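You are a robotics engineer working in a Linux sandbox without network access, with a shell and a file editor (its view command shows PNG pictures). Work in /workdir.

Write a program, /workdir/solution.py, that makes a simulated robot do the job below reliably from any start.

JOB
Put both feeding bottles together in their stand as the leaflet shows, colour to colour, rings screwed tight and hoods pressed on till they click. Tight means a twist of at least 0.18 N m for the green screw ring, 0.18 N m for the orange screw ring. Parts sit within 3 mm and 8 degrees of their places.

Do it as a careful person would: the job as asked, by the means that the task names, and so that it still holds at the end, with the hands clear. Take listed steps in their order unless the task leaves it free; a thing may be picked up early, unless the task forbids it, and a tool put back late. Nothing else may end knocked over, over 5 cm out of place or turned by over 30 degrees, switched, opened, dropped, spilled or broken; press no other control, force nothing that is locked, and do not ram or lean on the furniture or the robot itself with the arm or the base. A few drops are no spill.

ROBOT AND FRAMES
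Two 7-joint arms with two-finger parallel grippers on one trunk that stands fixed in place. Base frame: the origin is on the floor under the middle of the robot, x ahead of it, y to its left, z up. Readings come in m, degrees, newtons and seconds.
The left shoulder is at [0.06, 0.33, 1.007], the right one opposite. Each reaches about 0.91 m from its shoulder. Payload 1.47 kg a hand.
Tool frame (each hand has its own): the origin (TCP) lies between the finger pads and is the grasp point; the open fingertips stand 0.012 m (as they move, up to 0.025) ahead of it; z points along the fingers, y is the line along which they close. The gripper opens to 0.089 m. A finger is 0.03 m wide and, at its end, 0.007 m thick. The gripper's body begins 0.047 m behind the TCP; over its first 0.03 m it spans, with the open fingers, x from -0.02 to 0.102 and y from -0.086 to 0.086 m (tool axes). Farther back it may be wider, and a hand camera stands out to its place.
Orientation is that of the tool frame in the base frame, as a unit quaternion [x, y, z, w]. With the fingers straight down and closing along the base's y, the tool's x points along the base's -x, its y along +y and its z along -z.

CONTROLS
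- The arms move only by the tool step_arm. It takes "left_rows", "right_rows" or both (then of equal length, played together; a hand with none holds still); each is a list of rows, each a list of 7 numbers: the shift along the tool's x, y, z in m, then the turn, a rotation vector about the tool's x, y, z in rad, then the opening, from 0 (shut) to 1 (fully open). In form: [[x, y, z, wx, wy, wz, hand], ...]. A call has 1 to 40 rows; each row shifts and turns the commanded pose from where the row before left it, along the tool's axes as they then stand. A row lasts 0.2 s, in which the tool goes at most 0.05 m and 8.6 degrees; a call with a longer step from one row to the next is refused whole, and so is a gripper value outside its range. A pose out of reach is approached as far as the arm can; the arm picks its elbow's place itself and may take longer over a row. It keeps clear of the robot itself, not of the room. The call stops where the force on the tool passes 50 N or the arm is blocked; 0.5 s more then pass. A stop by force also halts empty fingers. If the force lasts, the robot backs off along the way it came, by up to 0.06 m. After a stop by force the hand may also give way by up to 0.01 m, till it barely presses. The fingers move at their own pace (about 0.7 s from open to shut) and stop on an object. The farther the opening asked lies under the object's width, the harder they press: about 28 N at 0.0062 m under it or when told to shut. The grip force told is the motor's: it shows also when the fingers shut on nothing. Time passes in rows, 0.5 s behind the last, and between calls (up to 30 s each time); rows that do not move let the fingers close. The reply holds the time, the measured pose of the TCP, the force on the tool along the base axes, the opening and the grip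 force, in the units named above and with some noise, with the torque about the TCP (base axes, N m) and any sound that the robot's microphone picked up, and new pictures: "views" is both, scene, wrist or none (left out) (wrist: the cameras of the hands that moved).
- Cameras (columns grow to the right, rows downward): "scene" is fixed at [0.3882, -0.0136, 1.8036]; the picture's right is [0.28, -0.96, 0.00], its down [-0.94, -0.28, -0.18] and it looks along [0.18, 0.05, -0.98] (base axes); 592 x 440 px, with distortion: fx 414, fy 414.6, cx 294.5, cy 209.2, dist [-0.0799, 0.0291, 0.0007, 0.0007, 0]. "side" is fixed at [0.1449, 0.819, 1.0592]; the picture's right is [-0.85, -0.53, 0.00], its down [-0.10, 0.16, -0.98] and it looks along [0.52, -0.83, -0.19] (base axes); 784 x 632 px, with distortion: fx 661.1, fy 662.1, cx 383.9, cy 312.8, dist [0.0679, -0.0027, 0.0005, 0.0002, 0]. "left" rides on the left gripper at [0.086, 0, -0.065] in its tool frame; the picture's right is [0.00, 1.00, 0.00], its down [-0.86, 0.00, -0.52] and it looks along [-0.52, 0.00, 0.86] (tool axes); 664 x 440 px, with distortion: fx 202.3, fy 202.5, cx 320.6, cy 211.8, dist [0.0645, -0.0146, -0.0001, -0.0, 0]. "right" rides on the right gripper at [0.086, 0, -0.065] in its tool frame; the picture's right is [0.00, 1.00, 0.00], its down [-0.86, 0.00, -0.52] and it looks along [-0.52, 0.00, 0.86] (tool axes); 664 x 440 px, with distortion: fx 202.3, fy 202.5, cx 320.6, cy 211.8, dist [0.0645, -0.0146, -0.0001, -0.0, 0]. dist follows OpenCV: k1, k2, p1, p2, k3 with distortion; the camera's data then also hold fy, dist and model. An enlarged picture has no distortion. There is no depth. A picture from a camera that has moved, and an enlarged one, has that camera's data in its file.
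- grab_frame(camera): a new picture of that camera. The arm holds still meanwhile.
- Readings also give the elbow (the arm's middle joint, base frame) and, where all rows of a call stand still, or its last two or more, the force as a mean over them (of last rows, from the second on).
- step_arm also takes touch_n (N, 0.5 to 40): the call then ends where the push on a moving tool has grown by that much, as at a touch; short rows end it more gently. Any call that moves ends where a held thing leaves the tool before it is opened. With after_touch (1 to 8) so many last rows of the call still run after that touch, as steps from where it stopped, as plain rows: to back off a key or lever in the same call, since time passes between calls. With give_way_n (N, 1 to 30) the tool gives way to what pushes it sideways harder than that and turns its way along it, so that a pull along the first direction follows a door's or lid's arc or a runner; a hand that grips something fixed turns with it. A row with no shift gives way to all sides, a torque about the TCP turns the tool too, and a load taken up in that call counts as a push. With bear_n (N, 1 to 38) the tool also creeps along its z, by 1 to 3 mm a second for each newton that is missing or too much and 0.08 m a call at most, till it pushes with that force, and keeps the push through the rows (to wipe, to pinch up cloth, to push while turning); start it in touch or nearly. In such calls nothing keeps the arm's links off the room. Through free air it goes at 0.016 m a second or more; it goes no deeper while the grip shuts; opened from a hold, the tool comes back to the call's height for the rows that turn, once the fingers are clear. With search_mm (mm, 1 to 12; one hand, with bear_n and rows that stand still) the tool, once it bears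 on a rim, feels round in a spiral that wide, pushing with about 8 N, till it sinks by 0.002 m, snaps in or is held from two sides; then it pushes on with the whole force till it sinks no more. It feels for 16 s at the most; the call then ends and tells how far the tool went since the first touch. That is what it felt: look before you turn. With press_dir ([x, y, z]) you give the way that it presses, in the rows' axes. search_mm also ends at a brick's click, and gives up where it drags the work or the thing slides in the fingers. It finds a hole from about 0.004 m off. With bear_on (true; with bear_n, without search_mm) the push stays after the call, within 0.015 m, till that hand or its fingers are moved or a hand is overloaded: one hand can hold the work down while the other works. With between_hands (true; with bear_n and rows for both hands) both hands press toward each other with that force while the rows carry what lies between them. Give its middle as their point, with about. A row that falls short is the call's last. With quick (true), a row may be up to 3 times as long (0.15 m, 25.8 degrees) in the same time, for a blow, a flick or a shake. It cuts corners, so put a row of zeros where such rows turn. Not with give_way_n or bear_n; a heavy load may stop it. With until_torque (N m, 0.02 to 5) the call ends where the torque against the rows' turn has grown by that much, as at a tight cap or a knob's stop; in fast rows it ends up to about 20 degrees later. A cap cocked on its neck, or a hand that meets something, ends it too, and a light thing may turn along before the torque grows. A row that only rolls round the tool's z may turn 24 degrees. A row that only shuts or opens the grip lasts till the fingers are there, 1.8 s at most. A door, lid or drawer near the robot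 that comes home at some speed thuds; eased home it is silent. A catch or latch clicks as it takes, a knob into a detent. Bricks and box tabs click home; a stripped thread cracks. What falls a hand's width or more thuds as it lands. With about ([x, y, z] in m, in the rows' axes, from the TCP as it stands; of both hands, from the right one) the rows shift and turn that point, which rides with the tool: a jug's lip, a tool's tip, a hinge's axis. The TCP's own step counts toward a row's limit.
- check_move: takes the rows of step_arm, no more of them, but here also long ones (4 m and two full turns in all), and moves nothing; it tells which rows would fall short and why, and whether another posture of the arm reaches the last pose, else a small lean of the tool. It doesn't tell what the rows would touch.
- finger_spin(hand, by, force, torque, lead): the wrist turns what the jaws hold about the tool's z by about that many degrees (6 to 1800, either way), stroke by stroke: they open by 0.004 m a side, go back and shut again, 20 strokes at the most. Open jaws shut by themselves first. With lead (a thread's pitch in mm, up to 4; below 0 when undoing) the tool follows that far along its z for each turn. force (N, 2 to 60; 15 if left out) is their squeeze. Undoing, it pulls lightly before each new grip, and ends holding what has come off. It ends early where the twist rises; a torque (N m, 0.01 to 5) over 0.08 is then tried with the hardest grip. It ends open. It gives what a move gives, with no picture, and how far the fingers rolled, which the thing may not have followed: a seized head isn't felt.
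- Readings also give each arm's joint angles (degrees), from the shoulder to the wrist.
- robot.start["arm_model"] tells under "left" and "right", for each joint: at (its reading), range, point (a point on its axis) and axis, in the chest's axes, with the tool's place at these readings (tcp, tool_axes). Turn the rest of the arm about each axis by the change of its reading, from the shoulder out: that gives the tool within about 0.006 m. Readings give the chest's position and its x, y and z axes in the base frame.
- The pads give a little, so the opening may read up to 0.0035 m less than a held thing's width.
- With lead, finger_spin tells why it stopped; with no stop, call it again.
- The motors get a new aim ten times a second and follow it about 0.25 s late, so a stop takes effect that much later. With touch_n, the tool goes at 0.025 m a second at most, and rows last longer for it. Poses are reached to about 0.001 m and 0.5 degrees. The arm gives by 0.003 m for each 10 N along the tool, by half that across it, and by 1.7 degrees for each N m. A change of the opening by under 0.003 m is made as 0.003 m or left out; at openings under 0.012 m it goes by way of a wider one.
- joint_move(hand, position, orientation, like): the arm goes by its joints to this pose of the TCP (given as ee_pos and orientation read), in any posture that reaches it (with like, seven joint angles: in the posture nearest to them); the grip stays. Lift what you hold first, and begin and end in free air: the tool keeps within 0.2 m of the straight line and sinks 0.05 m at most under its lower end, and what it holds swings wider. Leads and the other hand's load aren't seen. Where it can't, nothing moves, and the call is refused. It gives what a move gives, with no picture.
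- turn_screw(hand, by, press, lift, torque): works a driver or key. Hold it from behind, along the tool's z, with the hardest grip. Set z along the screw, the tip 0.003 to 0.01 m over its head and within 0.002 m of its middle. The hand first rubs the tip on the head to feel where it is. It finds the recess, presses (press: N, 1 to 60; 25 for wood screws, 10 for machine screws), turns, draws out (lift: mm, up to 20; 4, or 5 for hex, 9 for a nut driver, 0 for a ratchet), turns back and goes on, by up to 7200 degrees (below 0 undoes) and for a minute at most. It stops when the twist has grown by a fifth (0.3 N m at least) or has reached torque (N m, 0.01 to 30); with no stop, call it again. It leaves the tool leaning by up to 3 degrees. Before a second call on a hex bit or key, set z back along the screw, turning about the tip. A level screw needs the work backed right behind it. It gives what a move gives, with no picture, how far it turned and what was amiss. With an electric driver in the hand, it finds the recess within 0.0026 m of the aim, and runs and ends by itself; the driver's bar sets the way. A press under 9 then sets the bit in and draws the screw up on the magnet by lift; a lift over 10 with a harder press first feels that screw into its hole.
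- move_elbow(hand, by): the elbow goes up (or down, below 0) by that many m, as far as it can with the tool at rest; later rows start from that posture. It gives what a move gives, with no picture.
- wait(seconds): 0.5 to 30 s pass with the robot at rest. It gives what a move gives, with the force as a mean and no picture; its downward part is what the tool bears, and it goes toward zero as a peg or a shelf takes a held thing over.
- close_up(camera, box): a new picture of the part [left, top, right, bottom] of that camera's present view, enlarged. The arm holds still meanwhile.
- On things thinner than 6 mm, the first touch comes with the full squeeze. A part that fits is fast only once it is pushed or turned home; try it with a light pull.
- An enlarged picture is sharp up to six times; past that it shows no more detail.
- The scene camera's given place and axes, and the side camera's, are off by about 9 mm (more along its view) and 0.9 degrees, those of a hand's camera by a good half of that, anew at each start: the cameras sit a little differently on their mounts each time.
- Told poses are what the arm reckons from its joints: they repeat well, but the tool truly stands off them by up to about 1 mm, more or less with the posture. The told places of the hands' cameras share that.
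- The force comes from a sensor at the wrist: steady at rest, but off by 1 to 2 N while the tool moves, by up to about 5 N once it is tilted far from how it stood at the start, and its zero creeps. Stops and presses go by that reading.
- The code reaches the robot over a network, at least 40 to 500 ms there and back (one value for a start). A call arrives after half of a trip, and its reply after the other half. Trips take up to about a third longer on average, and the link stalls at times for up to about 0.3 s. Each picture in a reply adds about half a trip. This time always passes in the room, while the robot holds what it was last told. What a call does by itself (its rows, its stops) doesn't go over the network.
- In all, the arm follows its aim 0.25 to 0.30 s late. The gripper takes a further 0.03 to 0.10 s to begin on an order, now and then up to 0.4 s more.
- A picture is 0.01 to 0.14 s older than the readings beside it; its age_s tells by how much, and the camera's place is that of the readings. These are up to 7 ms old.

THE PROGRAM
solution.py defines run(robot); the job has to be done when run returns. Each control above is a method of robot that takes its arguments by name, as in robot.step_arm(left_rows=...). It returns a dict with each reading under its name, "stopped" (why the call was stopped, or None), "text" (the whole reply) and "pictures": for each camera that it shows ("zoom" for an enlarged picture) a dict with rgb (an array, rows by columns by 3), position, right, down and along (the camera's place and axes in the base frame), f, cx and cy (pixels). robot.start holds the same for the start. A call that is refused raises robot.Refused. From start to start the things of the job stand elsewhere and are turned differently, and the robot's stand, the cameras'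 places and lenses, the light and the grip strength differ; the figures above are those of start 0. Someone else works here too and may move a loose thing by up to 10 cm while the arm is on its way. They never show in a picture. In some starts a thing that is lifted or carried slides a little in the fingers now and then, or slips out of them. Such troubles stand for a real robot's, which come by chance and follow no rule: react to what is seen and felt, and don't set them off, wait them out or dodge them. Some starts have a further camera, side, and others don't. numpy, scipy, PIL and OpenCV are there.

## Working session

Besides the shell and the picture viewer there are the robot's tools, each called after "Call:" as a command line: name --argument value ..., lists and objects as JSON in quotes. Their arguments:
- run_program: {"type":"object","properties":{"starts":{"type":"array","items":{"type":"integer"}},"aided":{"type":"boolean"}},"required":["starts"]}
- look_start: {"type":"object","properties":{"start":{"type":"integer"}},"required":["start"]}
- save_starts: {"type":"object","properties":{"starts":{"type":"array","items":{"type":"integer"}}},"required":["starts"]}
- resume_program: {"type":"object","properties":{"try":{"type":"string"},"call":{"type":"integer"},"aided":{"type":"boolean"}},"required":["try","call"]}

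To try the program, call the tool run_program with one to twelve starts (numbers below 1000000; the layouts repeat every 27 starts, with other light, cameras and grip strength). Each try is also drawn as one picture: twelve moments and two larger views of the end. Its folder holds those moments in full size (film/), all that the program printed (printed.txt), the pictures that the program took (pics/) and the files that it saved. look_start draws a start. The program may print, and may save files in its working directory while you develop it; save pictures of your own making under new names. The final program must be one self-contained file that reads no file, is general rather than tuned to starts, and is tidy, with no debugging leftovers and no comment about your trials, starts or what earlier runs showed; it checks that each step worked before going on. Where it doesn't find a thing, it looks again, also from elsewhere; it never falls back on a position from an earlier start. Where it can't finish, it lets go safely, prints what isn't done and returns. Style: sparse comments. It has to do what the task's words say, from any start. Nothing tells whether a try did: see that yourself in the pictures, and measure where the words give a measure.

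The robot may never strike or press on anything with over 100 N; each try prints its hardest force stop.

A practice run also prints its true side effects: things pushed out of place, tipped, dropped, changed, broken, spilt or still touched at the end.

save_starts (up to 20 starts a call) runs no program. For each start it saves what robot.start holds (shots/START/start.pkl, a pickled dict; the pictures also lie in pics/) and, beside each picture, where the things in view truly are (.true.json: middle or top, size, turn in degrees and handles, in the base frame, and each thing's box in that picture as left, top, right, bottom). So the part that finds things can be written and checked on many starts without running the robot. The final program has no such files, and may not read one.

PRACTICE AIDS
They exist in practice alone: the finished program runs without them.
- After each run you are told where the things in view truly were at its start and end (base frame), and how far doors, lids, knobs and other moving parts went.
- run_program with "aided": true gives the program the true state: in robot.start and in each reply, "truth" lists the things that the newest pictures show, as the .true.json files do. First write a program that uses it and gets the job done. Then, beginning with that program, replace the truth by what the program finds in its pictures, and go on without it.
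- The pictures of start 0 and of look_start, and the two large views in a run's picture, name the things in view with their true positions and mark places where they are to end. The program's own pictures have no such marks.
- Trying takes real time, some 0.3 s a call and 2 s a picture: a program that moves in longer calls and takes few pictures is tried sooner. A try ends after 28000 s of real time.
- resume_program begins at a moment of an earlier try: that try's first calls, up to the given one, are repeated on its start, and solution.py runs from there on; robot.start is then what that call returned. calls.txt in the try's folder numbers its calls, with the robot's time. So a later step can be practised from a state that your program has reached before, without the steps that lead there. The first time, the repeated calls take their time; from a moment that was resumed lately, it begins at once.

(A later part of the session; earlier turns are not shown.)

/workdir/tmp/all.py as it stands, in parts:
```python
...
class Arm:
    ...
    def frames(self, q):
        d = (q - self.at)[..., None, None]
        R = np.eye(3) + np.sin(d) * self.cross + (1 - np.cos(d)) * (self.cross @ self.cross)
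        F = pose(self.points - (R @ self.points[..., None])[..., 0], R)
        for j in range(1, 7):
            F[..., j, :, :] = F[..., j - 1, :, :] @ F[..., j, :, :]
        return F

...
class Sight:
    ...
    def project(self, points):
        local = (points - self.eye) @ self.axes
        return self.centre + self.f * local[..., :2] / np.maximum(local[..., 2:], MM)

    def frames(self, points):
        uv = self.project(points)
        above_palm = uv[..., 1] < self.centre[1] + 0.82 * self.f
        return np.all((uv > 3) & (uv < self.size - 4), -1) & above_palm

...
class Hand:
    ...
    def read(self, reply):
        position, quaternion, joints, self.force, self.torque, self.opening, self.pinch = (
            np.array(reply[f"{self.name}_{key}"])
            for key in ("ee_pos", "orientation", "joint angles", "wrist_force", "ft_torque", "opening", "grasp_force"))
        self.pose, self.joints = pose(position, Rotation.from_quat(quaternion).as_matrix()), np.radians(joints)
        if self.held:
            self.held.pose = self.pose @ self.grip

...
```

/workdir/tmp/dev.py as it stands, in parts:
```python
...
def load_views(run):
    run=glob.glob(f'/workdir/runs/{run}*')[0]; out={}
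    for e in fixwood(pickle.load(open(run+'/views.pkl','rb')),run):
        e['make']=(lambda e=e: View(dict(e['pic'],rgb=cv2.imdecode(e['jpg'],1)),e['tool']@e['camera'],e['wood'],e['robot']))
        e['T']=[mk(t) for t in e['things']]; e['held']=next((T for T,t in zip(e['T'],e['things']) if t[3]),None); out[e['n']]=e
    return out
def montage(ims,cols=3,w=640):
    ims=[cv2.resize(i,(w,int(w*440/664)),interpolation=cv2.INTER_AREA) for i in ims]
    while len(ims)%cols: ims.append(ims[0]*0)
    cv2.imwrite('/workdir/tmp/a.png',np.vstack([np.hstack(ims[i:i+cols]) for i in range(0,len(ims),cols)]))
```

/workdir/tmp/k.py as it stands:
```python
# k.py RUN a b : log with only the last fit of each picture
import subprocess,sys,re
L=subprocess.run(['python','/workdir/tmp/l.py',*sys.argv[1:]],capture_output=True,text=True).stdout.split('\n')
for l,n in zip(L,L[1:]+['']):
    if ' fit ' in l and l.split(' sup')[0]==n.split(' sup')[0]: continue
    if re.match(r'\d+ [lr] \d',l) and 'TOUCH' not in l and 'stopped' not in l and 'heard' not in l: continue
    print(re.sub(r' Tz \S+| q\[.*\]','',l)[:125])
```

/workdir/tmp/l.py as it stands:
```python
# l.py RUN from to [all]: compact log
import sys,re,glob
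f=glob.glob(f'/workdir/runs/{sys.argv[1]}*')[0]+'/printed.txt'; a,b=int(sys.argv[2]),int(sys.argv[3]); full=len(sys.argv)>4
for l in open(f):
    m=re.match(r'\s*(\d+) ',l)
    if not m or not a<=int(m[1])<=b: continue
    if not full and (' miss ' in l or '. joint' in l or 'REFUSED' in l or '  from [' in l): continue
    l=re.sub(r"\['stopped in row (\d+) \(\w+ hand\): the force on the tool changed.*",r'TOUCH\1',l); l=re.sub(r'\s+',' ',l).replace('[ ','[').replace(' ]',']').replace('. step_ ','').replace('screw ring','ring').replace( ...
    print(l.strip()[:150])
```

Call:
run_program --starts '[132,133,134,135,136,137,138,139,140,141]'

```text
start 132: the program ran to its end; ended at 991 s after 682 calls; force stops 0; side effects: none; picture: runs/030_start132/film.png
truly, at the start (base frame, m): bottle stand middle [0.718, 0.166, 0.757], turned 161.0 degrees; green feeding bottle middle [0.695, -0.109, 0.799], turned -76.0 degrees; vent tube middle [0.622, 0.423, 0.754], turned -96.0 degrees; teat middle [0.6, 0.058, 0.761], turned -93.0 degrees; orange feeding bottle middle [0.516, -0.037, 0.799], turned 150.0 degrees; vent tube middle [0.712, 0.016, 0.754], turned 148.0 degrees; teat middle [0.615, -0.056, 0.761], turned -115.0 degrees; green screw ring middle [0.565, 0.329, 0.75], turned -80.0 degrees; green hood middle [0.6, -0.173, 0.765], turned 165.0 degrees; orange screw ring middle [0.511, 0.111, 0.75], turned 97.0 degrees; orange hood middle [0.563, 0.212, 0.765], turned 102.0 degrees; drip rack middle [0.661, 0.34, 0.774], turned -90.0 degrees; pulp cup middle [0.565, -0.48, 0.769], turned -90.0 degrees; berry press crank middle [0.574, -0.602, 0.762], turned -84.0 degrees; cone sieve middle [0.565, -0.37, 0.774], turned -90.0 degrees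; juice cup middle [0.565, -0.72, 0.769], turned -90.0 degrees
truly, at the end (base frame, m): bottle stand middle [0.718, 0.166, 0.757], turned 161.0 degrees; green feeding bottle middle [0.762, 0.151, 0.809], turned -61.0 degrees; vent tube middle [0.762, 0.151, 0.845], turned 19.0 degrees; teat middle [0.762, 0.151, 0.892], turned -78.0 degrees; orange feeding bottle middle [0.674, 0.181, 0.809], turned -180.0 degrees; vent tube middle [0.675, 0.181, 0.845], turned 174.0 degrees; teat middle [0.674, 0.181, 0.892], turned -101.0 degrees; green screw ring middle [0.762, 0.151, 0.866], turned 92.0 degrees; green hood middle [0.762, 0.151, 0.895], turned -165.0 degrees; orange screw ring middle [0.674, 0.181, 0.866], turned -59.0 degrees; orange hood middle [0.674, 0.181, 0.895], turned 53.0 degrees; cone sieve middle [0.565, -0.37, 0.774], turned -90.0 degrees; pulp cup middle [0.565, -0.48, 0.769], turned -90.0 degrees; berry press crank middle [0.574, -0.602, 0.762], turned -84.0 degrees; drip rack middle [0.661, 0.34, 0.774], turned -90.0 degrees
                                                                                                                                                                                                                                                                                                                                                                                                                                                                                                                                                                                                                                                                                                                                                                                                                                                                                                                                                                                                                                                                                                                                                                                                                                                                                                                                                                                   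                                                                                                                                                                                                                                                                                                                                                                                                                                                                                                                                                                                                                                                                                                                                                                                                                                                                                                                                                                                                                                                                                                                                                                            
END calls 682 real 1833 cpu 86 None

start 133: the program ran to its end; ended at 932 s after 613 calls; force stops 0; side effects: none; picture: runs/030_start133/film.png
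truly, at the start (base frame, m): bottle stand middle [0.56, -0.042, 0.757], turned -76.0 degrees; green feeding bottle middle [0.615, -0.368, 0.799], turned 8.0 degrees; vent tube middle [0.49, 0.112, 0.754], turned 145.0 degrees; teat middle [0.379, -0.159, 0.761], turned 23.0 degrees; orange feeding bottle middle [0.524, -0.316, 0.799], turned 165.0 degrees; vent tube middle [0.633, 0.267, 0.754], turned 29.0 degrees; teat middle [0.599, -0.215, 0.761], turned -21.0 degrees; green screw ring middle [0.446, 0.03, 0.75], turned -106.0 degrees; green hood middle [0.384, -0.324, 0.765], turned 10.0 degrees; orange screw ring middle [0.374, -0.067, 0.75], turned -111.0 degrees; orange hood middle [0.365, 0.192, 0.765], turned 141.0 degrees; drip rack middle [0.568, 0.157, 0.774], turned -94.0 degrees; leaflet middle [0.763, -0.037, 0.873], turned -94.0 degrees; cone sieve middle [0.415, -0.52, 0.774], turned -90.0 degrees; press bowl middle [0.579, -0.5, 0.773], turned -12.0 degrees
truly, at the end (base frame, m): bottle stand middle [0.562, -0.042, 0.757], turned -76.0 degrees; green feeding bottle middle [0.551, 0.003, 0.809], turned 21.0 degrees; vent tube middle [0.573, -0.086, 0.845], turned -151.0 degrees; teat middle [0.551, 0.004, 0.892], turned 29.0 degrees; orange feeding bottle middle [0.573, -0.086, 0.809], turned -149.0 degrees; vent tube middle [0.551, 0.004, 0.845], turned -4.0 degrees; teat middle [0.573, -0.086, 0.892], turned -42.0 degrees; green screw ring middle [0.551, 0.003, 0.866], turned 66.0 degrees; green hood middle [0.551, 0.003, 0.895], turned 40.0 degrees; orange screw ring middle [0.573, -0.086, 0.866], turned 62.0 degrees; orange hood middle [0.573, -0.086, 0.895], turned 111.0 degrees; cone sieve middle [0.415, -0.52, 0.774], turned -90.0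 degrees; pulp cup middle [0.415, -0.63, 0.769], turned -90.0 degrees; press bowl middle [0.579, -0.5, 0.773], turned -12.0 degrees
                                                                                                                                                                                                                                                                                                                                                                                                                                                                                                                                                                                                                                                                                                                                                                                                                                                                                                                                                                                                                                                                                                                                                                                                                                                                                                                                                                                                                                                                                                                                                                                                                                                                                                                                                                                                                                                                                                                                                                                                                                                                                                                                                                                                                                                                                                                                                            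                                                                                                                                                              
END calls 613 real 1668 cpu 127 ['184:the tan teat is not where it was']

start 134: the program ran to its end; ended at 769 s after 442 calls; force stops 0; side effects: none; picture: runs/030_start134/film.png
truly, at the start (base frame, m): bottle stand middle [0.524, 0.109, 0.757], turned -87.0 degrees; green feeding bottle middle [0.429, -0.24, 0.799], turned -4.0 degrees; vent tube middle [0.672, -0.02, 0.754], turned 3.0 degrees; teat middle [0.413, 0.136, 0.761], turned 42.0 degrees; orange feeding bottle middle [0.674, -0.184, 0.799], turned -70.0 degrees; vent tube middle [0.577, -0.171, 0.754], turned 23.0 degrees; teat middle [0.495, -0.149, 0.761], turned -82.0 degrees; green screw ring middle [0.393, -0.146, 0.75], turned -61.0 degrees; green hood middle [0.491, -0.321, 0.765], turned 13.0 degrees; orange screw ring middle [0.634, -0.337, 0.75], turned 135.0 degrees; orange hood middle [0.589, -0.039, 0.765], turned -170.0 degrees; drip rack middle [0.65, 0.18, 0.774], turned -90.0 degrees; cone sieve middle [0.465, -0.52, 0.774], turned -90.0 degrees
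truly, at the end (base frame, m): bottle stand middle [0.524, 0.109, 0.757], turned -87.0 degrees; green feeding bottle middle [0.521, 0.155, 0.809], turned 26.0 degrees; vent tube middle [0.521, 0.155, 0.845], turned -78.0 degrees; teat middle [0.413, 0.136, 0.761], turned 42.0 degrees; orange feeding bottle middle [0.528, 0.063, 0.809], turned -40.0 degrees; vent tube middle [0.588, -0.217, 0.772], turned -13.0 degrees; teat middle [0.495, -0.149, 0.761], turned -82.0 degrees; green screw ring middle [0.393, -0.146, 0.75], turned -61.0 degrees; green hood middle [0.491, -0.321, 0.765], turned 13.0 degrees; orange screw ring middle [0.634, -0.337, 0.75], turned 135.0 degrees; orange hood middle [0.589, -0.039, 0.765], turned -170.0 degrees; cone sieve middle [0.465, -0.52, 0.774], turned -90.0 degrees; pulp cup middle [0.465, -0.63, 0.769], turned -90.0 degrees; press bowl middle [0.629, -0.5, 0.773], turned -12.0 degrees
                                                                                                                                                                                                                                                                                                                                                                                                                                                                                                                                                                                                                                                                                                                                                                                                                                                                                                                                                                                                                                                                                                                                                                                                                                                                                                                                                                                                                                                                                                                      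                                                                                                                                                                                                                                                                                                                                                                                                                                                                                                                                                             
END calls 442 real 1033 cpu 189 ['158:stopped in row 10 (right hand): the held thing left the tool; the comm', '200:no vent tube for the orange stack is to be seen', '240:no vent tube for the orange stack is to be seen', '280:no vent tube for the orange stack is to be seen', '320:no vent tube for the orange stack is to be seen', '360:no vent tube for the orange stack is to be seen', '400:no vent tube for the orange stack is to be seen', '440:no vent tube for the orange stack is to be seen']

start 135: the program ran to its end; ended at 1160 s after 666 calls; force stops 0; side effects: none; picture: runs/030_start135/film.png
truly, at the start (base frame, m): bottle stand middle [0.697, 0.043, 0.757], turned -90.0 degrees; green feeding bottle middle [0.725, -0.13, 0.799], turned -113.0 degrees; vent tube middle [0.818, 0.337, 0.754], turned -113.0 degrees; teat middle [0.573, 0.071, 0.761], turned 170.0 degrees; orange feeding bottle middle [0.692, -0.252, 0.799], turned -37.0 degrees; vent tube middle [0.56, 0.277, 0.754], turned -111.0 degrees; teat middle [0.551, -0.14, 0.761], turned -24.0 degrees; green screw ring middle [0.593, 0.142, 0.75], turned 9.0 degrees; green hood middle [0.536, -0.239, 0.765], turned -180.0 degrees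; orange screw ring middle [0.589, -0.037, 0.75], turned 135.0 degrees; orange hood middle [0.641, 0.241, 0.765], turned -7.0 degrees; pulp cup middle [0.565, -0.53, 0.769], turned -90.0 degrees; berry press crank middle [0.574, -0.652, 0.762], turned -84.0 degrees; cone sieve middle [0.565, -0.42, 0.774], turned -90.0 degrees; juice cup middle [0.565, -0.77, 0.769], turned -90.0 degrees
truly, at the end (base frame, m): bottle stand middle [0.698, 0.044, 0.757], turned -90.0 degrees; green feeding bottle middle [0.699, 0.09, 0.809], turned -96.0 degrees; vent tube middle [0.698, -0.002, 0.845], turned 113.0 degrees; teat middle [0.698, -0.002, 0.892], turned 163.0 degrees; orange feeding bottle middle [0.698, -0.002, 0.809], turned -3.0 degrees; vent tube middle [0.7, 0.09, 0.845], turned -15.0 degrees; teat middle [0.699, 0.089, 0.892], turned 11.0 degrees; green screw ring middle [0.699, 0.09, 0.866], turned -162.0 degrees; green hood middle [0.699, 0.09, 0.895], turned -148.0 degrees; orange screw ring middle [0.698, -0.002, 0.866], turned -40.0 degrees; orange hood middle [0.698, -0.002, 0.895], turned -22.0 degrees; cone sieve middle [0.565, -0.42, 0.774], turned -90.0 degrees; pulp cup middle [0.565, -0.53, 0.769], turned -90.0 degrees; berry press crank middle [0.574, -0.652, 0.762], turned -84.0 degrees
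                                                                                                                                                                                                                                                                                                                                                                                                                                                                                                                                                                                                                                                                                                                                                                                                                                                                                                                                                                                                                                                                                                                                                                                                                                                                                                                                                                                                                                                                                                                                                                                                                                                                                                                                                                                                                                                                                                                                                                                                                                                                                                                                                                                                                                                                                                                                                                                                                                                                                    
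END calls 666 real 1938 cpu 142 ['186:stopped (right hand): the held thing left the tool; the commanded pose']

start 136: the program ran to its end; ended at 987 s after 645 calls; force stops 0; side effects: none; picture: runs/030_start136/film.png
truly, at the start (base frame, m): bottle stand middle [0.658, 0.137, 0.757], turned -94.0 degrees; green feeding bottle middle [0.675, -0.03, 0.799], turned 12.0 degrees; vent tube middle [0.763, 0.422, 0.753], turned 25.0 degrees; teat middle [0.539, 0.188, 0.761], turned 129.0 degrees; orange feeding bottle middle [0.687, -0.119, 0.799], turned -119.0 degrees; vent tube middle [0.664, 0.428, 0.754], turned -50.0 degrees; teat middle [0.468, 0.243, 0.761], turned -157.0 degrees; green screw ring middle [0.518, 0.103, 0.75], turned 109.0 degrees; green hood middle [0.561, -0.097, 0.765], turned -115.0 degrees; orange screw ring middle [0.499, 0.009, 0.75], turned 110.0 degrees; orange hood middle [0.506, 0.363, 0.765], turned -41.0 degrees; drip rack middle [0.715, 0.362, 0.774], turned -99.0 degrees
truly, at the end (base frame, m): bottle stand middle [0.659, 0.137, 0.757], turned -94.0 degrees; green feeding bottle middle [0.662, 0.183, 0.809], turned 26.0 degrees; vent tube middle [0.657, 0.091, 0.845], turned 65.0 degrees; teat middle [0.656, 0.091, 0.892], turned 162.0 degrees; orange feeding bottle middle [0.656, 0.091, 0.809], turned -101.0 degrees; vent tube middle [0.662, 0.183, 0.845], turned 108.0 degrees; teat middle [0.663, 0.183, 0.892], turned -165.0 degrees; green screw ring middle [0.662, 0.183, 0.866], turned -50.0 degrees; green hood middle [0.662, 0.183, 0.895], turned -83.0 degrees; orange screw ring middle [0.656, 0.091, 0.866], turned -75.0 degrees; orange hood middle [0.656, 0.091, 0.895], turned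 60.0 degrees; cone sieve middle [0.515, -0.37, 0.774], turned -90.0 degrees; pulp cup middle [0.515, -0.48, 0.769], turned -90.0 degrees; berry press crank middle [0.524, -0.602, 0.762], turned -84.0 degrees; juice cup middle [0.515, -0.72, 0.769], turned -90.0 degrees
                                                                                                                                                                                                                                                                                                                                                                                                                                                                                                                                                                                                                                                                                                                                                                                                                                                                                                                                                                                                                                                                                                                                                                                                                                                                                                                                                                                                                                                                                                                                                                                                                                                                                                                                                                                                                                                                                                                                                                                                                                                                                                                                                                                                                 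                   
END calls 645 real 1781 cpu 111 ['564:the orange hood did not go down onto its seat', '585:the orange hood did not go down onto its seat', '587:there is no place to put the orange hood down', '607:the orange hood did not go down onto its seat', '609:there is no place to put the orange hood down', '610:there is no place to put the orange hood down']

start 137: the program ran to its end; ended at 991 s after 613 calls; force stops 0; side effects: none; picture: runs/030_start137/film.png
truly, at the start (base frame, m): bottle stand middle [0.603, -0.068, 0.757], turned -90.0 degrees; green feeding bottle middle [0.496, -0.007, 0.799], turned 25.0 degrees; vent tube middle [0.561, 0.206, 0.754], turned 89.0 degrees; teat middle [0.705, -0.024, 0.761], turned -110.0 degrees; orange feeding bottle middle [0.42, -0.291, 0.799], turned 35.0 degrees; vent tube middle [0.673, 0.217, 0.755], turned -157.0 degrees; teat middle [0.567, 0.104, 0.761], turned 77.0 degrees; green screw ring middle [0.488, 0.131, 0.75], turned 12.0 degrees; green hood middle [0.596, -0.387, 0.765], turned 103.0 degrees; orange screw ring middle [0.611, -0.302, 0.75], turned -37.0 degrees; orange hood middle [0.404, 0.035, 0.765], turned 130.0 degrees; press bowl middle [0.629, -0.5, 0.773], turned -12.0 degrees; cone sieve middle [0.465, -0.52, 0.774], turned -90.0 degrees; drip rack middle [0.671, 0.139, 0.774], turned -67.0 degrees; pulp cup middle [0.465, -0.63, 0.769], turned -90.0 degrees; leaflet middle [0.853, -0.032, 0.873], turned -89.0 degrees
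truly, at the end (base frame, m): bottle stand middle [0.604, -0.068, 0.757], turned -90.0 degrees; green feeding bottle middle [0.604, -0.022, 0.809], turned 22.0 degrees; vent tube middle [0.604, -0.115, 0.845], turned 98.0 degrees; teat middle [0.604, -0.114, 0.892], turned -137.0 degrees; orange feeding bottle middle [0.604, -0.114, 0.809], turned 45.0 degrees; vent tube middle [0.605, -0.022, 0.845], turned 169.0 degrees; teat middle [0.605, -0.022, 0.892], turned 76.0 degrees; green screw ring middle [0.604, -0.022, 0.866], turned -172.0 degrees; green hood middle [0.604, -0.022, 0.895], turned 164.0 degrees; orange screw ring middle [0.604, -0.114, 0.866], turned 155.0 degrees; orange hood middle [0.604, -0.114, 0.895], turned 104.0 degrees; cone sieve middle [0.465, -0.52, 0.774], turned -90.0 degrees; pulp cup middle [0.465, -0.63, 0.769], turned -90.0 degrees; press bowl middle [0.629, -0.5, 0.773], turned -12.0 degrees
                                                                                                                                                                                                                                                                                                                                                                                                                                                                                                                                                                                                                                                                                                                                                                                                                                                                                                                                                                                                                                                                                                                                                                                                                                                                                                                                                                                                                                                                                                               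                                                                                                                                                                                                                                                                                                                                                                                                                                                                                                                                                                                                                                                                                                                                                                                                                                                                                                                                                                      
END calls 613 real 1692 cpu 125 ['99:stopped (right hand): the held thing left the tool; the commanded pose']

start 138: the program ran to its end; ended at 1054 s after 640 calls; force stops 0; side effects: none; picture: runs/030_start138/film.png
truly, at the start (base frame, m): bottle stand middle [0.648, 0.056, 0.757], turned -2.0 degrees; green feeding bottle middle [0.527, -0.1, 0.799], turned -82.0 degrees; vent tube middle [0.521, 0.206, 0.754], turned 125.0 degrees; teat middle [0.788, 0.059, 0.761], turned 59.0 degrees; orange feeding bottle middle [0.74, -0.095, 0.799], turned -128.0 degrees; vent tube middle [0.854, 0.308, 0.754], turned -55.0 degrees; teat middle [0.531, -0.262, 0.761], turned -89.0 degrees; green screw ring middle [0.507, 0.034, 0.75], turned -18.0 degrees; green hood middle [0.532, -0.185, 0.765], turned 163.0 degrees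; orange screw ring middle [0.613, -0.092, 0.75], turned -75.0 degrees; orange hood middle [0.628, 0.206, 0.765], turned -46.0 degrees; cone sieve middle [0.565, -0.47, 0.774], turned -90.0 degrees; press bowl middle [0.729, -0.45, 0.773], turned -12.0 degrees; pulp cup middle [0.565, -0.58, 0.769], turned -90.0 degrees
truly, at the end (base frame, m): bottle stand middle [0.649, 0.057, 0.757], turned -2.0 degrees; green feeding bottle middle [0.603, 0.058, 0.809], turned -68.0 degrees; vent tube middle [0.603, 0.058, 0.845], turned 97.0 degrees; teat middle [0.604, 0.057, 0.892], turned 47.0 degrees; orange feeding bottle middle [0.695, 0.055, 0.809], turned -115.0 degrees; vent tube middle [0.695, 0.054, 0.845], turned 176.0 degrees; teat middle [0.695, 0.055, 0.892], turned -73.0 degrees; green screw ring middle [0.603, 0.058, 0.866], turned 170.0 degrees; green hood middle [0.603, 0.058, 0.895], turned 178.0 degrees; orange screw ring middle [0.695, 0.055, 0.866], turned 107.0 degrees; orange hood middle [0.695, 0.055, 0.895], turned -60.0 degrees; cone sieve middle [0.565, -0.47, 0.774], turned -90.0 degrees; pulp cup middle [0.565, -0.58, 0.769], turned -90.0 degrees
                                                                                                                                                                                                                                                                                                                                                                                                                                                                                                                                                                                                                                                                                                                                                                                                                                                                                                                                                                                                                                                                                                                                                                                                                                                      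                                                                                                                                                                                                                                                                                                                                                                                                                                                                                                                                                                                                                                                                                                                                                                                                                                                                                                                                                                                                                                                                                                                                                                                                                                                                                                        
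END calls 640 real 1790 cpu 116 None

start 139: the program ran to its end; ended at 1162 s after 738 calls; force stops 0; side effects: none; picture: runs/030_start139/film.png
truly, at the start (base frame, m): bottle stand middle [0.652, 0.137, 0.757], turned 65.0 degrees; green feeding bottle middle [0.7, -0.014, 0.799], turned 18.0 degrees; vent tube middle [0.676, 0.331, 0.753], turned -29.0 degrees; teat middle [0.531, 0.165, 0.761], turned -155.0 degrees; orange feeding bottle middle [0.592, -0.14, 0.799], turned -79.0 degrees; vent tube middle [0.712, 0.422, 0.754], turned -41.0 degrees; teat middle [0.604, -0.023, 0.761], turned 146.0 degrees; green screw ring middle [0.48, 0.31, 0.75], turned -93.0 degrees; green hood middle [0.43, -0.102, 0.765], turned 74.0 degrees; orange screw ring middle [0.536, -0.227, 0.75], turned -76.0 degrees; orange hood middle [0.398, 0.146, 0.765], turned -23.0 degrees; cone sieve middle [0.465, -0.37, 0.774], turned -90.0 degrees; drip rack middle [0.621, 0.348, 0.774], turned -107.0 degrees; press bowl middle [0.629, -0.35, 0.773], turned -12.0 degrees; pulp cup middle [0.465, -0.48, 0.769], turned -90.0 degrees
truly, at the end (base frame, m): bottle stand middle [0.653, 0.137, 0.757], turned 65.0 degrees; green feeding bottle middle [0.634, 0.095, 0.809], turned 32.0 degrees; vent tube middle [0.673, 0.178, 0.845], turned 21.0 degrees; teat middle [0.674, 0.179, 0.892], turned 166.0 degrees; orange feeding bottle middle [0.673, 0.179, 0.809], turned -18.0 degrees; vent tube middle [0.634, 0.094, 0.845], turned 172.0 degrees; teat middle [0.634, 0.094, 0.892], turned 163.0 degrees; green screw ring middle [0.634, 0.095, 0.866], turned 76.0 degrees; green hood middle [0.634, 0.095, 0.895], turned 89.0 degrees; orange screw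 ring middle [0.673, 0.179, 0.866], turned 129.0 degrees; orange hood middle [0.673, 0.179, 0.895], turned -9.0 degrees; cone sieve middle [0.465, -0.37, 0.774], turned -90.0 degrees; pulp cup middle [0.465, -0.48, 0.769], turned -90.0 degrees; berry press crank middle [0.474, -0.602, 0.762], turned -84.0 degrees; drip rack middle [0.621, 0.348, 0.774], turned -107.0 degrees; press bowl middle [0.629, -0.35, 0.773], turned -12.0 degrees
                                                                                                                                                                                                                                                                                                                                                                                                                                                                                                                                                                                                                                                                                                                                                                                                                                                                                                                                                                                                                                                                                                                                                                                                                                                                                                                                                                                                                                                                                                                                                                                                                                                                                                                                                                                                                                                                                                                                                                                                                                       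                                                                                                                                                                                                                                                                                                                                                                                
END calls 738 real 1999 cpu 178 ['203:the left hand fell short', '335:the fingers did not close on the orange screw ring', '341:the orange screw ring is not where it was']

start 140: the program ran to its end; ended at 1057 s after 643 calls; force stops 0; side effects: none; picture: runs/030_start140/film.png
truly, at the start (base frame, m): bottle stand middle [0.66, 0.045, 0.757], turned -90.0 degrees; green feeding bottle middle [0.713, -0.128, 0.799], turned 62.0 degrees; vent tube middle [0.742, 0.388, 0.754], turned 95.0 degrees; teat middle [0.455, 0.145, 0.761], turned 53.0 degrees; orange feeding bottle middle [0.619, -0.249, 0.799], turned 92.0 degrees; vent tube middle [0.712, 0.187, 0.754], turned 176.0 degrees; teat middle [0.595, 0.313, 0.761], turned 96.0 degrees; green screw ring middle [0.556, 0.131, 0.75], turned 161.0 degrees; green hood middle [0.537, 0.018, 0.765], turned 24.0 degrees; orange screw ring middle [0.6, -0.145, 0.75], turned -79.0 degrees; orange hood middle [0.466, 0.269, 0.765], turned -138.0 degrees; drip rack middle [0.713, 0.307, 0.774], turned -99.0 degrees; cone sieve middle [0.515, -0.42, 0.774], turned -90.0 degrees
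truly, at the end (base frame, m): bottle stand middle [0.661, 0.045, 0.757], turned -90.0 degrees; green feeding bottle middle [0.661, 0.091, 0.809], turned 77.0 degrees; vent tube middle [0.662, 0.091, 0.845], turned -41.0 degrees; teat middle [0.662, 0.091, 0.892], turned 69.0 degrees; orange feeding bottle middle [0.661, -0.001, 0.809], turned 106.0 degrees; vent tube middle [0.661, -0.001, 0.845], turned 89.0 degrees; teat middle [0.661, -0.001, 0.892], turned 65.0 degrees; green screw ring middle [0.661, 0.091, 0.866], turned -26.0 degrees; green hood middle [0.661, 0.091, 0.895], turned -157.0 degrees; orange screw ring middle [0.661, -0.001, 0.866], turned 121.0 degrees; orange hood middle [0.661, -0.001, 0.895], turned -173.0 degrees; cone sieve middle [0.515, -0.42, 0.774], turned -90.0 degrees; pulp cup middle [0.515, -0.53, 0.769], turned -90.0 degrees; berry press crank middle [0.524, -0.652, 0.762], turned -84.0 degrees; press bowl middle [0.679, -0.4, 0.773], turned -12.0 degrees
                                                                                                                                                                                                                                                                                                                                                                                                                                                                                                                                                                                                                                                                                                                                                                                                                                                                                                                                                                                                                                                                                                                                                                                                                                                                                                                                                                                                                                              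                                                                                                                                                                                                                                                                                                                                                                                                                                                                                                                                                                                                                                                                                                                                                                                                                                                                                                                                                                                                                                                                          
END calls 643 real 1718 cpu 149 ['496:the green hood is not where it was']

start 141: the program ran to its end; ended at 998 s after 616 calls; force stops 0; side effects: none; picture: runs/030_start141/film.png
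truly, at the start (base frame, m): bottle stand middle [0.597, 0.143, 0.757], turned 100.0 degrees; green feeding bottle middle [0.551, -0.196, 0.799], turned -129.0 degrees; vent tube middle [0.763, 0.435, 0.754], turned -63.0 degrees; teat middle [0.582, 0.375, 0.761], turned 132.0 degrees; orange feeding bottle middle [0.655, -0.117, 0.799], turned 75.0 degrees; vent tube middle [0.557, 0.336, 0.754], turned -9.0 degrees; teat middle [0.434, 0.053, 0.761], turned -117.0 degrees; green screw ring middle [0.516, -0.025, 0.75], turned 77.0 degrees; green hood middle [0.761, -0.203, 0.765], turned -40.0 degrees; orange screw ring middle [0.433, -0.227, 0.75], turned 21.0 degrees; orange hood middle [0.46, 0.346, 0.765], turned 133.0 degrees; cone sieve middle [0.465, -0.37, 0.774], turned -90.0 degrees; drip rack middle [0.671, 0.354, 0.774], turned -91.0 degrees
truly, at the end (base frame, m): bottle stand middle [0.597, 0.144, 0.757], turned 100.0 degrees; green feeding bottle middle [0.606, 0.099, 0.809], turned -99.0 degrees; vent tube middle [0.59, 0.19, 0.845], turned 25.0 degrees; teat middle [0.606, 0.099, 0.892], turned 118.0 degrees; orange feeding bottle middle [0.59, 0.19, 0.809], turned 106.0 degrees; vent tube middle [0.606, 0.099, 0.845], turned 125.0 degrees; teat middle [0.59, 0.19, 0.892], turned -82.0 degrees; green screw ring middle [0.606, 0.099, 0.866], turned -82.0 degrees; green hood middle [0.606, 0.099, 0.895], turned -9.0 degrees; orange screw ring middle [0.59, 0.19, 0.866], turned -105.0 degrees; orange hood middle [0.59, 0.19, 0.895], turned 120.0 degrees; cone sieve middle [0.465, -0.37, 0.774], turned -90.0 degrees; pulp cup middle [0.465, -0.48, 0.769], turned -90.0 degrees; berry press crank middle [0.474, -0.602, 0.762], turned -84.0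 degrees; press bowl middle [0.629, -0.35, 0.773], turned -12.0 degrees; juice cup middle [0.465, -0.72, 0.769], turned -90.0 degrees
                                                                                                                                                                                                                                                                                                                                                                                                                                                                                                                                                                                                                                                                                                                                                                                                                                                                                                                                                                                                                                                                                                                                                                                                                                                                                                                                                                                                                                                                                                                                                                                                                                                                                                                                                                                                                                                                                                                                                                                                                                                                                                                                                                                                                                                                                                                                                          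                                                                                                                                                                
END calls 616 real 1746 cpu 131 ['179:the tan teat is not where it was']
```

```bash
cd /workdir; python tmp/k.py 030_start134 135 205; cat tmp/v.py; cat tmp/t54.py tmp/t57.py
```

```text
137 fit vent sup 0.92 n 87 mv [-0.2 -0.2 -0.6] 0.1
137 fit green stack sup 0.74 n 74 mv [-1. -0.4 0.] 0.0
139 l 40 [531. 165.3 889.2] F [0.2 0.2 1.2] op 20.3 26.4 TOUCH32
140 fit vent sup 0.89 n 57 mv [-1. -0.5 -1.] 0.6
143 > inspect left vent green stack
144 fit vent sup 0.92 n 106 mv [-0.5 0.2 0.8] 0.7
144 > add vent tube orange stack
144 > pick right tilt 80 cost 21 w21 vent
151 fit vent sup 0.91 n 168 mv [1.8 0.4 0.6] 0.7
153 fit vent sup 0.92 n 155 mv [-0.3 0.2 -1.2] 0.0
158 r 10 [587.1 -210.6 824.3] F [0.1 -0.4 -0.2] op 9.7 0.0 ['stopped in row 10 (right hand): the held thing left the tool; th
158 !! TROUBLE stopped in row 10 (right hand): the held thing left the tool; the commanded pose is now the measured one
158 > recover
160 > survey
200 white rack [649. 178. 774.]
200 white plate [524. 108. 744.]
200 teat [494. -149. 761.]
200 teat [412. 134. 761.]
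200 green ring [392. -145. 751.]
200 orange ring [633. -337. 751.]
200 green hood [490. -320. 765.]
200 orange hood [588. -40. 765.]
200 green stack [521. 153. 811.]
200 orange stack [527. 62. 804.]
200 > add vent tube orange stack
200 !! TROUBLE no vent tube for the orange stack is to be seen
200 > recover
200 > survey

# v.py RUN n1 n2 ... : pictures with the believed outlines (before the fit)
exec(open('/workdir/tmp/dev.py').read())
E=load_views(sys.argv[1]); ims=[]
for n in map(int,sys.argv[2:]):
    e=E[min(E,key=lambda k:abs(k-n))]; v=e['make'](); im=cv2.imdecode(e['jpg'],1)[...,::-1].copy()
    T=[t for t in e['T'] if v.frames(t.middle[None])[0] or np.linalg.norm(t.middle-e['tool'][:3,3])<.2]
    im=draw(v,T,im); cv2.putText(im,str(e['n']),(5,20),0,.7,(0,255,255),2); ims.append(im)
montage(ims,3 if len(ims)!=4 else 2)
exec(open('/workdir/tmp/t51.py').read().split("if __name__")[0].replace('def sweep(','def sweep0('))
_r=rated; LOG=[]
def rated(t,s,v,o):
    r=_r(t,s,v,o); LOG.append((r[0],t,s,match(t,v,o)[0],contour(t,v,o)[0],len(v))); return r
for run in sys.argv[2:]:
    V,TT=first(run); LOG.clear(); kind,col=sys.argv[1].split(',')
    known=[t for t in TT if (t.kind,t.colour)!=(kind,col) and t.kind not in('plate','vent tube')]
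    locate([Thing(kind,col)],V,known,thorough=kind!='vent tube'); seen=[]; out=[]
    for r,t,s,c,e,n in sorted(LOG,key=merit,reverse=True):
        if all(np.linalg.norm(t.middle-x)>.03 for x in seen) and (r>.13 or e>.7):
            seen.append(t.middle); true=any(np.linalg.norm((x.middle-t.middle)[:2])<.01 for x in TT if x.kind==kind)
            out.append('g%.2f '%np.mean([sample(v.paints['garish'],v.project(t.cloud)) for v in best_views(V,t.middle,4)])+'%s r%.2f c%.2f s%.2f e%.2f n%d%s'%('T' if true else 'F',r,c,s,e,n,'' if true else t.middle[:2]))
    print(run[-3:],' | '.join(out),flush=True)
# rebuild the scene of a run at call n from the last survey before it
exec(open('/workdir/tmp/world.py').read())
def scene_at(run,n):
    E=load_views(run); L=[e for e in E.values() if e['n']<=n]
    W=[e for e in L if e['pic']['f']<330 and e['tool'][2,3]>1.04 and np.any(e['wood'])][-12:]
    now=next(e for e in E.values() if e['n']>n); after=next(e for e in E.values() if e['n']>W[-1]['n'])
    r=Fake(); r.start=pickle.load(open(f'/workdir/shots/{int(run.split("start")[1])%27}/start.pkl','rb')); sc=Scene(); rig=Rig(r,sc)
    H=clutter_heights([e['make']() for e in W],after['T']); sc.set_clutter(H); sc.H=H
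    T=now['T']; sc.rack=next(t for t in T if t.kind=='rack'); sc.plate=next(t for t in T if t.kind=='plate'); sc.stacks=[t for t in T if t.kind=='stack']; sc.loose=[t for t in T if t.kind in SEATS]
    sc.area=[t.middle[:2] for t in sc.things()]
    for h in rig.hands: h.joints=h.parking; h.pose=h.arm.forward(h.joints)
    return rig,sc
if __name__=='__main__':
    ims=[]
    for n in (843,884):
        rig,sc=scene_at('028_start123',n); p=next(t for t in sc.loose if str(t)=='orange screw ring')
        print(n,[desc(plan_pick(rig,h,p,GRASPS[p.kind],sc.stacks[1])) for h in rig.hands],[desc(plan_pick(rig,h,p,g)) for h in rig.hands for g in (GRASPS[p.kind],*FETCHING[p.kind])])
        ims.append(topmap(sc,(.6,-.1),(.35,.6),900))
    grid(ims,2)
```

```bash
cd /workdir && cat src/40_survey.py src/50_scene.py
```

```text
# ---------------------------------------------------------------- surveying the table

CELL, TALLEST, FRONT, FAINT = 0.005, 0.27, 0.37, 0.15
GRID = np.stack(np.meshgrid(np.arange(0.2, 1.15, CELL), np.arange(-0.8, 0.7, CELL), [TABLE], indexing="ij"), -1)[:, :, 0]


def leaning(shape, degrees):
    """The shape on the table with its axis tilted this far and its weight over the origin."""
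    axes = turn(Y, degrees)
    return pose((-axes[0, 2] * shape.balance, 0, TABLE - (shape.cloud @ axes[2]).min()), axes)


def resting_ways(shape):
    """The attitudes in which a shape stays on the table, its base first."""
    if not isinstance(shape, Lathe):
        return [pose((0, 0, TABLE))]
    rim = np.vstack([shape.starts, shape.starts * (-1, 1)])
    leans = []
    for *normal, depth in ConvexHull(rim).equations:
        feet = rim[np.abs(rim @ normal + depth) < 1e-6]
        side = (feet - (0, shape.balance)) @ (-normal[1], normal[0])
        if normal[0] > -1e-6 and side.min() < -2 * MM and side.max() > 2 * MM and np.ptp(side) > 0.3 * shape.height:
            leans.append(abs(np.degrees(np.arctan2(normal[0], -normal[1]))))
    return [leaning(shape, lean) for lean in sorted(leans)]


def wood_colour(view):
    """The commonest colour of the table right before the robot."""
    near = GRID[(np.abs(GRID[..., :2] - (0.48, -0.03)) < (0.1, 0.25)).all(-1)]
    return np.median(chroma(sample(view.image, view.project(near[view.frames(near)]))), 0)


def best_views(views, point, count):
    framed = [view for view in views if view.frames(point + lattice(*[(-0.02, 0.02)] * 3, 0)[:, :3]).all()]
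    return sorted(framed, key=lambda view: np.linalg.norm(view.eye - point))[:count]


def blobs(views, thing, count):
    """Places on the table over which the thing's main paint gathers in all views."""
    points = GRID + UP * (thing.foot[2] + thing.axis[2] * thing.shape.balance - TABLE)
    paint = "white" if thing.kind == "bottle" else thing.colour
    framed = [view.frames(points) for view in views]
    total = sum(seen * sample(view.paints[paint], view.project(points)) for view, seen in zip(views, framed))
    cover, size = (total / np.maximum(sum(framed), 1.3)) ** 2, min(thing.shape.radius, 0.045) / CELL
    score = ndimage.uniform_filter(cover, int(2 * size)) - 1.3 * ndimage.uniform_filter(cover, int(3.5 * size))
    score = ndimage.gaussian_filter(score, 1)
    peaks = (score == ndimage.maximum_filter(score, 9)) & (score > 0.01) & (np.hypot(*GRID.T[:2]).T < 1)
    return GRID[peaks][np.argsort(-score[peaks])[:count]] - UP * TABLE


def sweep(views, thing, count):
    """Places on the table at which the thing's outline shows in the nearest views, whatever the light does to its colour."""
    steps, found = np.arange(-15, 15) * 2 * MM, []
    shifts = lattice(steps, steps, [0], 0)[:, :3]
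    for place in lattice(np.arange(0.36, 0.95, 0.06), np.arange(-0.54, 0.55, 0.06), [0], 0)[:, :3]:
        near = best_views(views, thing.middle + place, 3)
        if len(near) > 1:
            scores = contour(thing.at(shifted(thing.pose, place)), near, [], shifts)
            found.append((scores.max(), place + shifts[scores.argmax()]))
    return [place for _, place in sorted(found, key=merit, reverse=True)[:count]]


def settle(thing, views, others, span):
    """Search round the thing's place on the table, coarsely first; the score and the thing so moved."""
    turning = thing.kind == "rack" or abs(thing.axis[2]) < 0.99
    for turns in (range(-84, 85, 12), (-8, -4, 0, 4, 8), (-2, 0, 2)):
        pivot = thing.foot + thing.axis * thing.shape.balance
        score, thing = search(thing, views, others, pivot, turns if turning else [0], span)
        span /= 3.5
        if score < FAINT:
            break
    return score, thing


def refine(thing, views, others, spread=3):
    """Fit a thing that rests on the table; one that lies may also turn and rock."""
    lying = abs(thing.axis[2]) < 0.99
    return fit_thing(thing, views, others, (spread, spread, 2, 5, 5, 5) if lying else (spread, spread, 0, 0, 0, 0))


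def rated(thing, support, views, others):
    """One figure for colours and edges, and the thing; what few views show may be a picture on a leaflet."""
    edges = contour(thing, views, others)[0]
    garish = np.mean([sample(view.paints["garish"], view.project(thing.cloud)) for view in views])
    likeness = max(match(thing, views, others)[0], 0.5 * ramp(edges, 0.65, 0.85) * ramp(garish, 0.2, 0.06))
    return np.sqrt(likeness) * support ** 2 * ramp(edges, 0, 0.55) * min(1, (1 + len(views)) / 4), thing


def sightings(thing, views, known, guesses):
    """The places near the guessed poses where the thing may rest, each with a rating."""
    found = []
    for guess in map(thing.at, guesses):
        near = best_views(views, guess.middle, 4)
        if near and not any(overlap(guess, other) for other in known):
            score, settled = settle(guess, near, known, 0.018)
            if thing.kind == "rack":
                found.append((max(score, 0) ** 4.5 * min(1, (1 + len(near)) / 4), settled))
                continue
            for trial, likely in ((settled, score > FAINT), (guess, contour(guess, near, known)[0] > 0.3)):
                if likely:
                    found.append(rated(*refine(trial, near, known), near, known))
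    return found


def seat_pose(part, stack):
    return shifted(stack.pose, SEATS[part.kind] * UP)


def seated(part, stack, within):
    miss = part.middle - part.at(seat_pose(part, stack)).middle
    return max(np.hypot(*miss[:2]), miss[2], -miss[2] / 2) < within and angle(part.axis, UP) < 2 * within / MM


def next_kind(stack):
    return [*SEATS, None][len(stack.shape.layers) - 1] if stack.kind == "stack" else None


def perch(part, stack, views, known):
    """The ways in which the part may sit on the stack, seated or askew, each with a rating."""
    seat = part.at(seat_pose(part, stack))
    near, steps = best_views(views, seat.middle, 4), np.arange(-4, 5) * 3 * MM
    if not near:
        return []
    shifts, score, askew = lattice(steps, steps, np.arange(6) * 4 * MM, 0)[:, :3], 0, seat
    for tilt, heading in [(0, 0), *itertools.product((12, 25, 40), range(0, 360, 45))]:
        tilted = about(seat.middle, turn(turn(UP, heading) @ X, tilt)) @ seat.pose
        scores = match(part.at(tilted), near, known, shifts) - tilt / 500
        if scores.max() > score:
            score, askew = scores.max(), part.at(shifted(tilted, shifts[scores.argmax()]))
    return [rated(*fit_thing(trial, near, known, (3, 3, 3, 6, 6, 0)), near, known) for trial in (seat, askew)]


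def overlap(thing, other):
    perched = thing.kind != other.kind == "stack" and thing.cloud[:, 2].min() > TABLE + 0.007
    return not perched and np.linalg.norm((thing.middle - other.middle)[:2]) < 0.022


def conflict(thing, other):
    if thing.kind == other.kind == "stack":
        return abs(np.linalg.norm(thing.foot - other.foot) - SPACING) > 7 * MM
    return overlap(thing, other)


def locate(wanted, views, known, thorough=False):
    """Give the wanted things the best-rated places that nothing else has taken; if thorough, also toppled or discoloured."""
    known, found = list(known), []
    for thing in {str(thing): thing for thing in wanted}.values():
        # A vent tube rocks on its flange, and may be propped up by a neighbour.
        propped = [leaning(thing.shape, lean) for lean in (88, 102) if thing.kind == "vent tube"]
        ways = resting_ways(thing.shape)[:None if thorough else 1] + propped
        ways += [pose(axes=turn(UP, 180)) @ way for way in ways if abs(way[2, 2]) < 0.99]
        guesses = [shifted(way, place) for way in ways for place in blobs(views, thing.at(way), 10)]
        if thorough and thing.kind not in ("rack", "vent tube"):
            guesses += [shifted(ways[0], place) for place in sweep(views, thing.at(ways[0]), 12)]
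        found += sightings(thing, views, known, guesses)
    for thing in wanted:
        if thing.last is not None:
            steps = np.arange(-3, 4) * 0.03 if thing.kind == "stack" else [0]
            found += sightings(thing, views, known, shifted(thing.last, lattice(steps, steps, [0], 0)[:, :3]))
            found += [way for stack in known if next_kind(stack) == thing.kind for way in perch(thing, stack, views, known)]
    for rating, trial in sorted(found, key=merit, reverse=True):
        thing = next((thing for thing in wanted if thing.pose is None and str(thing) == str(trial)), None)
        if thing and rating > (0.18 if thorough else 0.3) and not any(conflict(trial, other) for other in known):
            thing.pose = trial.pose
            known.append(thing)


def unexplained(view, things):
    """Two maps of the picture: bare wood, and what is neither wood, nor the robot, nor one of the things."""
    taken = np.zeros(view.size[::-1], np.uint8)
    for thing in things:
        outline = cv2.convexHull(np.clip(view.project(thing.cloud), -5e3, 5e3).astype(np.int32))
        cv2.fillConvexPoly(taken, outline, 1)
    for *centre, radius in np.vstack([view.robot, TRUNK]):
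        depth = (centre - view.eye) @ view.axes[:, 2]
        if depth > radius:
            cv2.circle(taken, view.project(np.array(centre)).astype(int).tolist(), int(1.4 * view.f * radius / depth), 1, -1)
    taken = cv2.dilate(taken, np.ones((11, 11), np.uint8)) > 0
    patches, _ = ndimage.label(ndimage.binary_opening(view.paints["wood"] > 0.4, iterations=2) | taken)
    wood = (patches > 0) & (np.bincount(patches.ravel())[patches] > 8000)
    return np.stack([wood & ~taken, ~wood & ~taken], -1).astype(np.float32)


def clutter_heights(views, things):
    """How high everything else on the table may stand over each cell of the grid."""
    maps = [unexplained(view, things) for view in views]

    def filled(cells, level, witnesses):
        points, cells = GRID[cells] + UP * level, cells.copy()
        wood, strange = sum(view.frames(points)[:, None] * sample(found, view.project(points))
                            for view, found in zip(views, maps)).T
        cells[cells] = (wood < 0.5) & (strange > witnesses - 0.5)
        return ndimage.binary_opening(cells, np.ones((3, 3)))

    standing = filled(GRID[..., 0] > FRONT, 0, 2)
    groups, _ = ndimage.label(standing)
    wide = [k for k, box in enumerate(ndimage.find_objects(groups), 1) if (box[1].stop - box[1].start) * CELL > 0.28]
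    # The wide ones are leaflets, which lean back from their front edge.
    leaflets = np.maximum.accumulate(np.isin(groups, wide), 0)
    heights = np.minimum(1.75 * CELL * np.cumsum(leaflets, 0), TALLEST)
    standing &= ~leaflets
    for level in np.arange(0.01, TALLEST, 0.01):
        heights[standing] = np.maximum(heights[standing], level)
        overhang = filled(ndimage.binary_dilation(standing, np.ones((3, 3))), level, 2) if level < 0.07 else False
        standing = filled(standing, level, 0) | overhang
    return heights


class Scene:
    """What is known of the table."""

    def __init__(self):
        self.rack, self.plate = Thing("rack", "white"), Thing("plate", "white")
        self.stacks = [Thing("stack", colour, shape=Pile(Thing("socket", colour, pose()))) for colour in COLOURS]
        self.loose = [Thing(kind, PAINTS.get(kind, colour)) for kind in SEATS for colour in COLOURS]
        self.area = []
        self.set_clutter(np.interp(GRID[..., 0], (0.6, 0.75), (0.19, TALLEST)))

    def missing(self):
        return [thing for thing in self.loose + self.stacks if thing.pose is None]

    def has_stand(self):
        return all(stack.pose is not None for stack in self.stacks)

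    def things(self, *but):
        every = [self.rack, self.plate, *self.loose, *self.stacks]
        return [thing for thing in every if thing.pose is not None and thing not in but]

    def set_clutter(self, heights):
        free = np.arange(0, TALLEST + 0.13, 0.01) >= heights[..., None] + np.where(heights > 0, 0.005, 0)[..., None]
        self.field = ndimage.distance_transform_edt(free, sampling=(CELL, CELL, 0.01)) - CELL / 2

    def update(self, views):
        """Check what is known against the pictures, find what is missing, and map the rest."""
        self.plate.pose = None
        for thing in self.things():
            rating, found = max(sightings(thing, views, self.things(thing), [thing.pose]), key=merit, default=(0, None))
            if rating > 0.35:
                thing.pose = found.pose
            else:
                thing.lose()
        if self.rack.pose is None:
            locate([self.rack], views, self.things(), thorough=True)
        locate([thing for thing in self.missing() if thing.last is None], views, self.things())
        locate([stack for stack in self.stacks if stack.pose is None], views, self.things(), thorough=True)
        for stack, twin in (self.stacks, self.stacks[::-1]):
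            # A part that has fallen on a stack disguises it, but its twin shows that it has not moved.
            if stack.pose is None and twin.pose is not None and stack.last is not None and not conflict(stack.at(stack.last), twin):
                stack.pose = stack.last
        locate(self.missing(), views, self.things(), thorough=True)
        if self.has_stand():
            one, other = (stack.foot for stack in self.stacks)
            self.plate.pose = pose((one + other) / 2, turn(UP, np.degrees(np.arctan2(*(other - one)[1::-1]))))
            self.area += [thing.middle[:2] for thing in self.things()]
        else:
            for stack in self.stacks:
                stack.lose()
        self.set_clutter(clutter_heights(views, self.things()))

    @contextlib.contextmanager
    def supposing(self, gone, added=()):
        """For a while, take it that these loose parts are gone and parts of these kinds sit on the stacks."""
        loose, shapes = self.loose, [stack.shape for stack in self.stacks]
        self.loose = [part for part in loose if part not in gone]
        for stack, kind in itertools.product(self.stacks, added):
            heap(stack, kind)
        try:
            yield
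        finally:
            self.loose = loose
            for stack, shape in zip(self.stacks, shapes):
                stack.shape = shape

    def room(self, spheres, but=(), enough=0.03):
        """The least gap between each set of spheres and all that stands on the table."""
        centres, radii = spheres[..., :3], spheres[..., 3]
        cells = np.moveaxis((centres - GRID[0, 0]) / (CELL, CELL, 0.01), -1, 0)
        clutter = ndimage.map_coordinates(self.field, cells, order=1, mode="nearest")
        return (np.minimum(clutter, gap_to(self.things(*but), centres, radii + enough)) - radii).min(-1)


def heap(stack, kind, sunk=0):
    """Put a part of this kind on top of the stack's model, in place of one that may be there."""
    part = Thing(kind, PAINTS.get(kind, stack.colour), pose((SEATS[kind] - sunk) * UP))
    stack.shape = Pile(*(layer for layer in stack.shape.layers if layer.kind != kind), part)


def headroom(spheres):
    return (spheres[..., 2] - spheres[..., 3]).min(-1) - TABLE
```

```bash
cd /workdir && cat > tmp/t60.py <<'E'
# t60.py RUN a b x y z : crops of the survey views round a point
exec(open('/workdir/tmp/dev.py').read())
E=load_views(sys.argv[1]); a,b=map(int,sys.argv[2:4]); P=np.array(list(map(float,sys.argv[4:7]))); ims=[]
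for n,e in E.items():
    if a<=n<=b:
        v=e['make']()
        if v.frames(P[None])[0]:
            im=cv2.imdecode(e['jpg'],1)[...,::-1].copy(); u=v.project(P); s=v.f*.085/np.linalg.norm(P-v.eye)
            M=np.array([[160/s,0,160-160/s*u[0]],[0,160/s,160-160/s*u[1]]]); im=cv2.warpAffine(im,M,(320,320)); cv2.putText(im,str(n),(5,20),0,.7,(0,255,255),2); ims.append(im)
cv2.imwrite('/workdir/tmp/a.png',np.hstack(ims[:5])[...,::-1])
E
python tmp/t60.py 030_start134 160 200 .588 -.217 .772 && python tmp/l.py 030_start134 152 159 all
```

```text
152 r 17 [586.9 -210.5 825.3] F [0.2 -0.1 -0.2] Tz 0.02 op 30.8 0.2
152 miss [-0.2 0.1 -0.] 0.43
153 fit vent sup 0.92 n 155 mv [-0.3 0.2 -1.2] 0.0
154 r 1 [587.1 -210.6 824.4] F [0.2 -0.1 -0.2] Tz 0.01 op 30.8 0.1
155 r 16 [586.8 -210.5 779.2] F [0.2 -0.3 0.1] Tz 0.02 op 30.8 0.1
155 miss [0. -0.1 0.] 0.37
156 r 2 [586.8 -210.5 779.] F [0.2 -0.1 -0.1] Tz 0.02 op 20.3 26.4
157 r 2 [586.8 -210.6 779.1] F [0.3 0. -0.1] Tz 0.01 op 20.3 26.2
158 r 10 [587.1 -210.6 824.3] F [0.1 -0.4 -0.2] Tz 0.01 op 9.7 0.0 ['stopped in row 10 (right hand): the held thing left the tool; the commanded pose 
158 !! TROUBLE stopped in row 10 (right hand): the held thing left the tool; the commanded pose is now the measured one
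158 > recover
159 r 1 [587.1 -210.4 824.2] F [0.1 -0.4 -0.2] Tz 0.01 op 9.7 0.1
```

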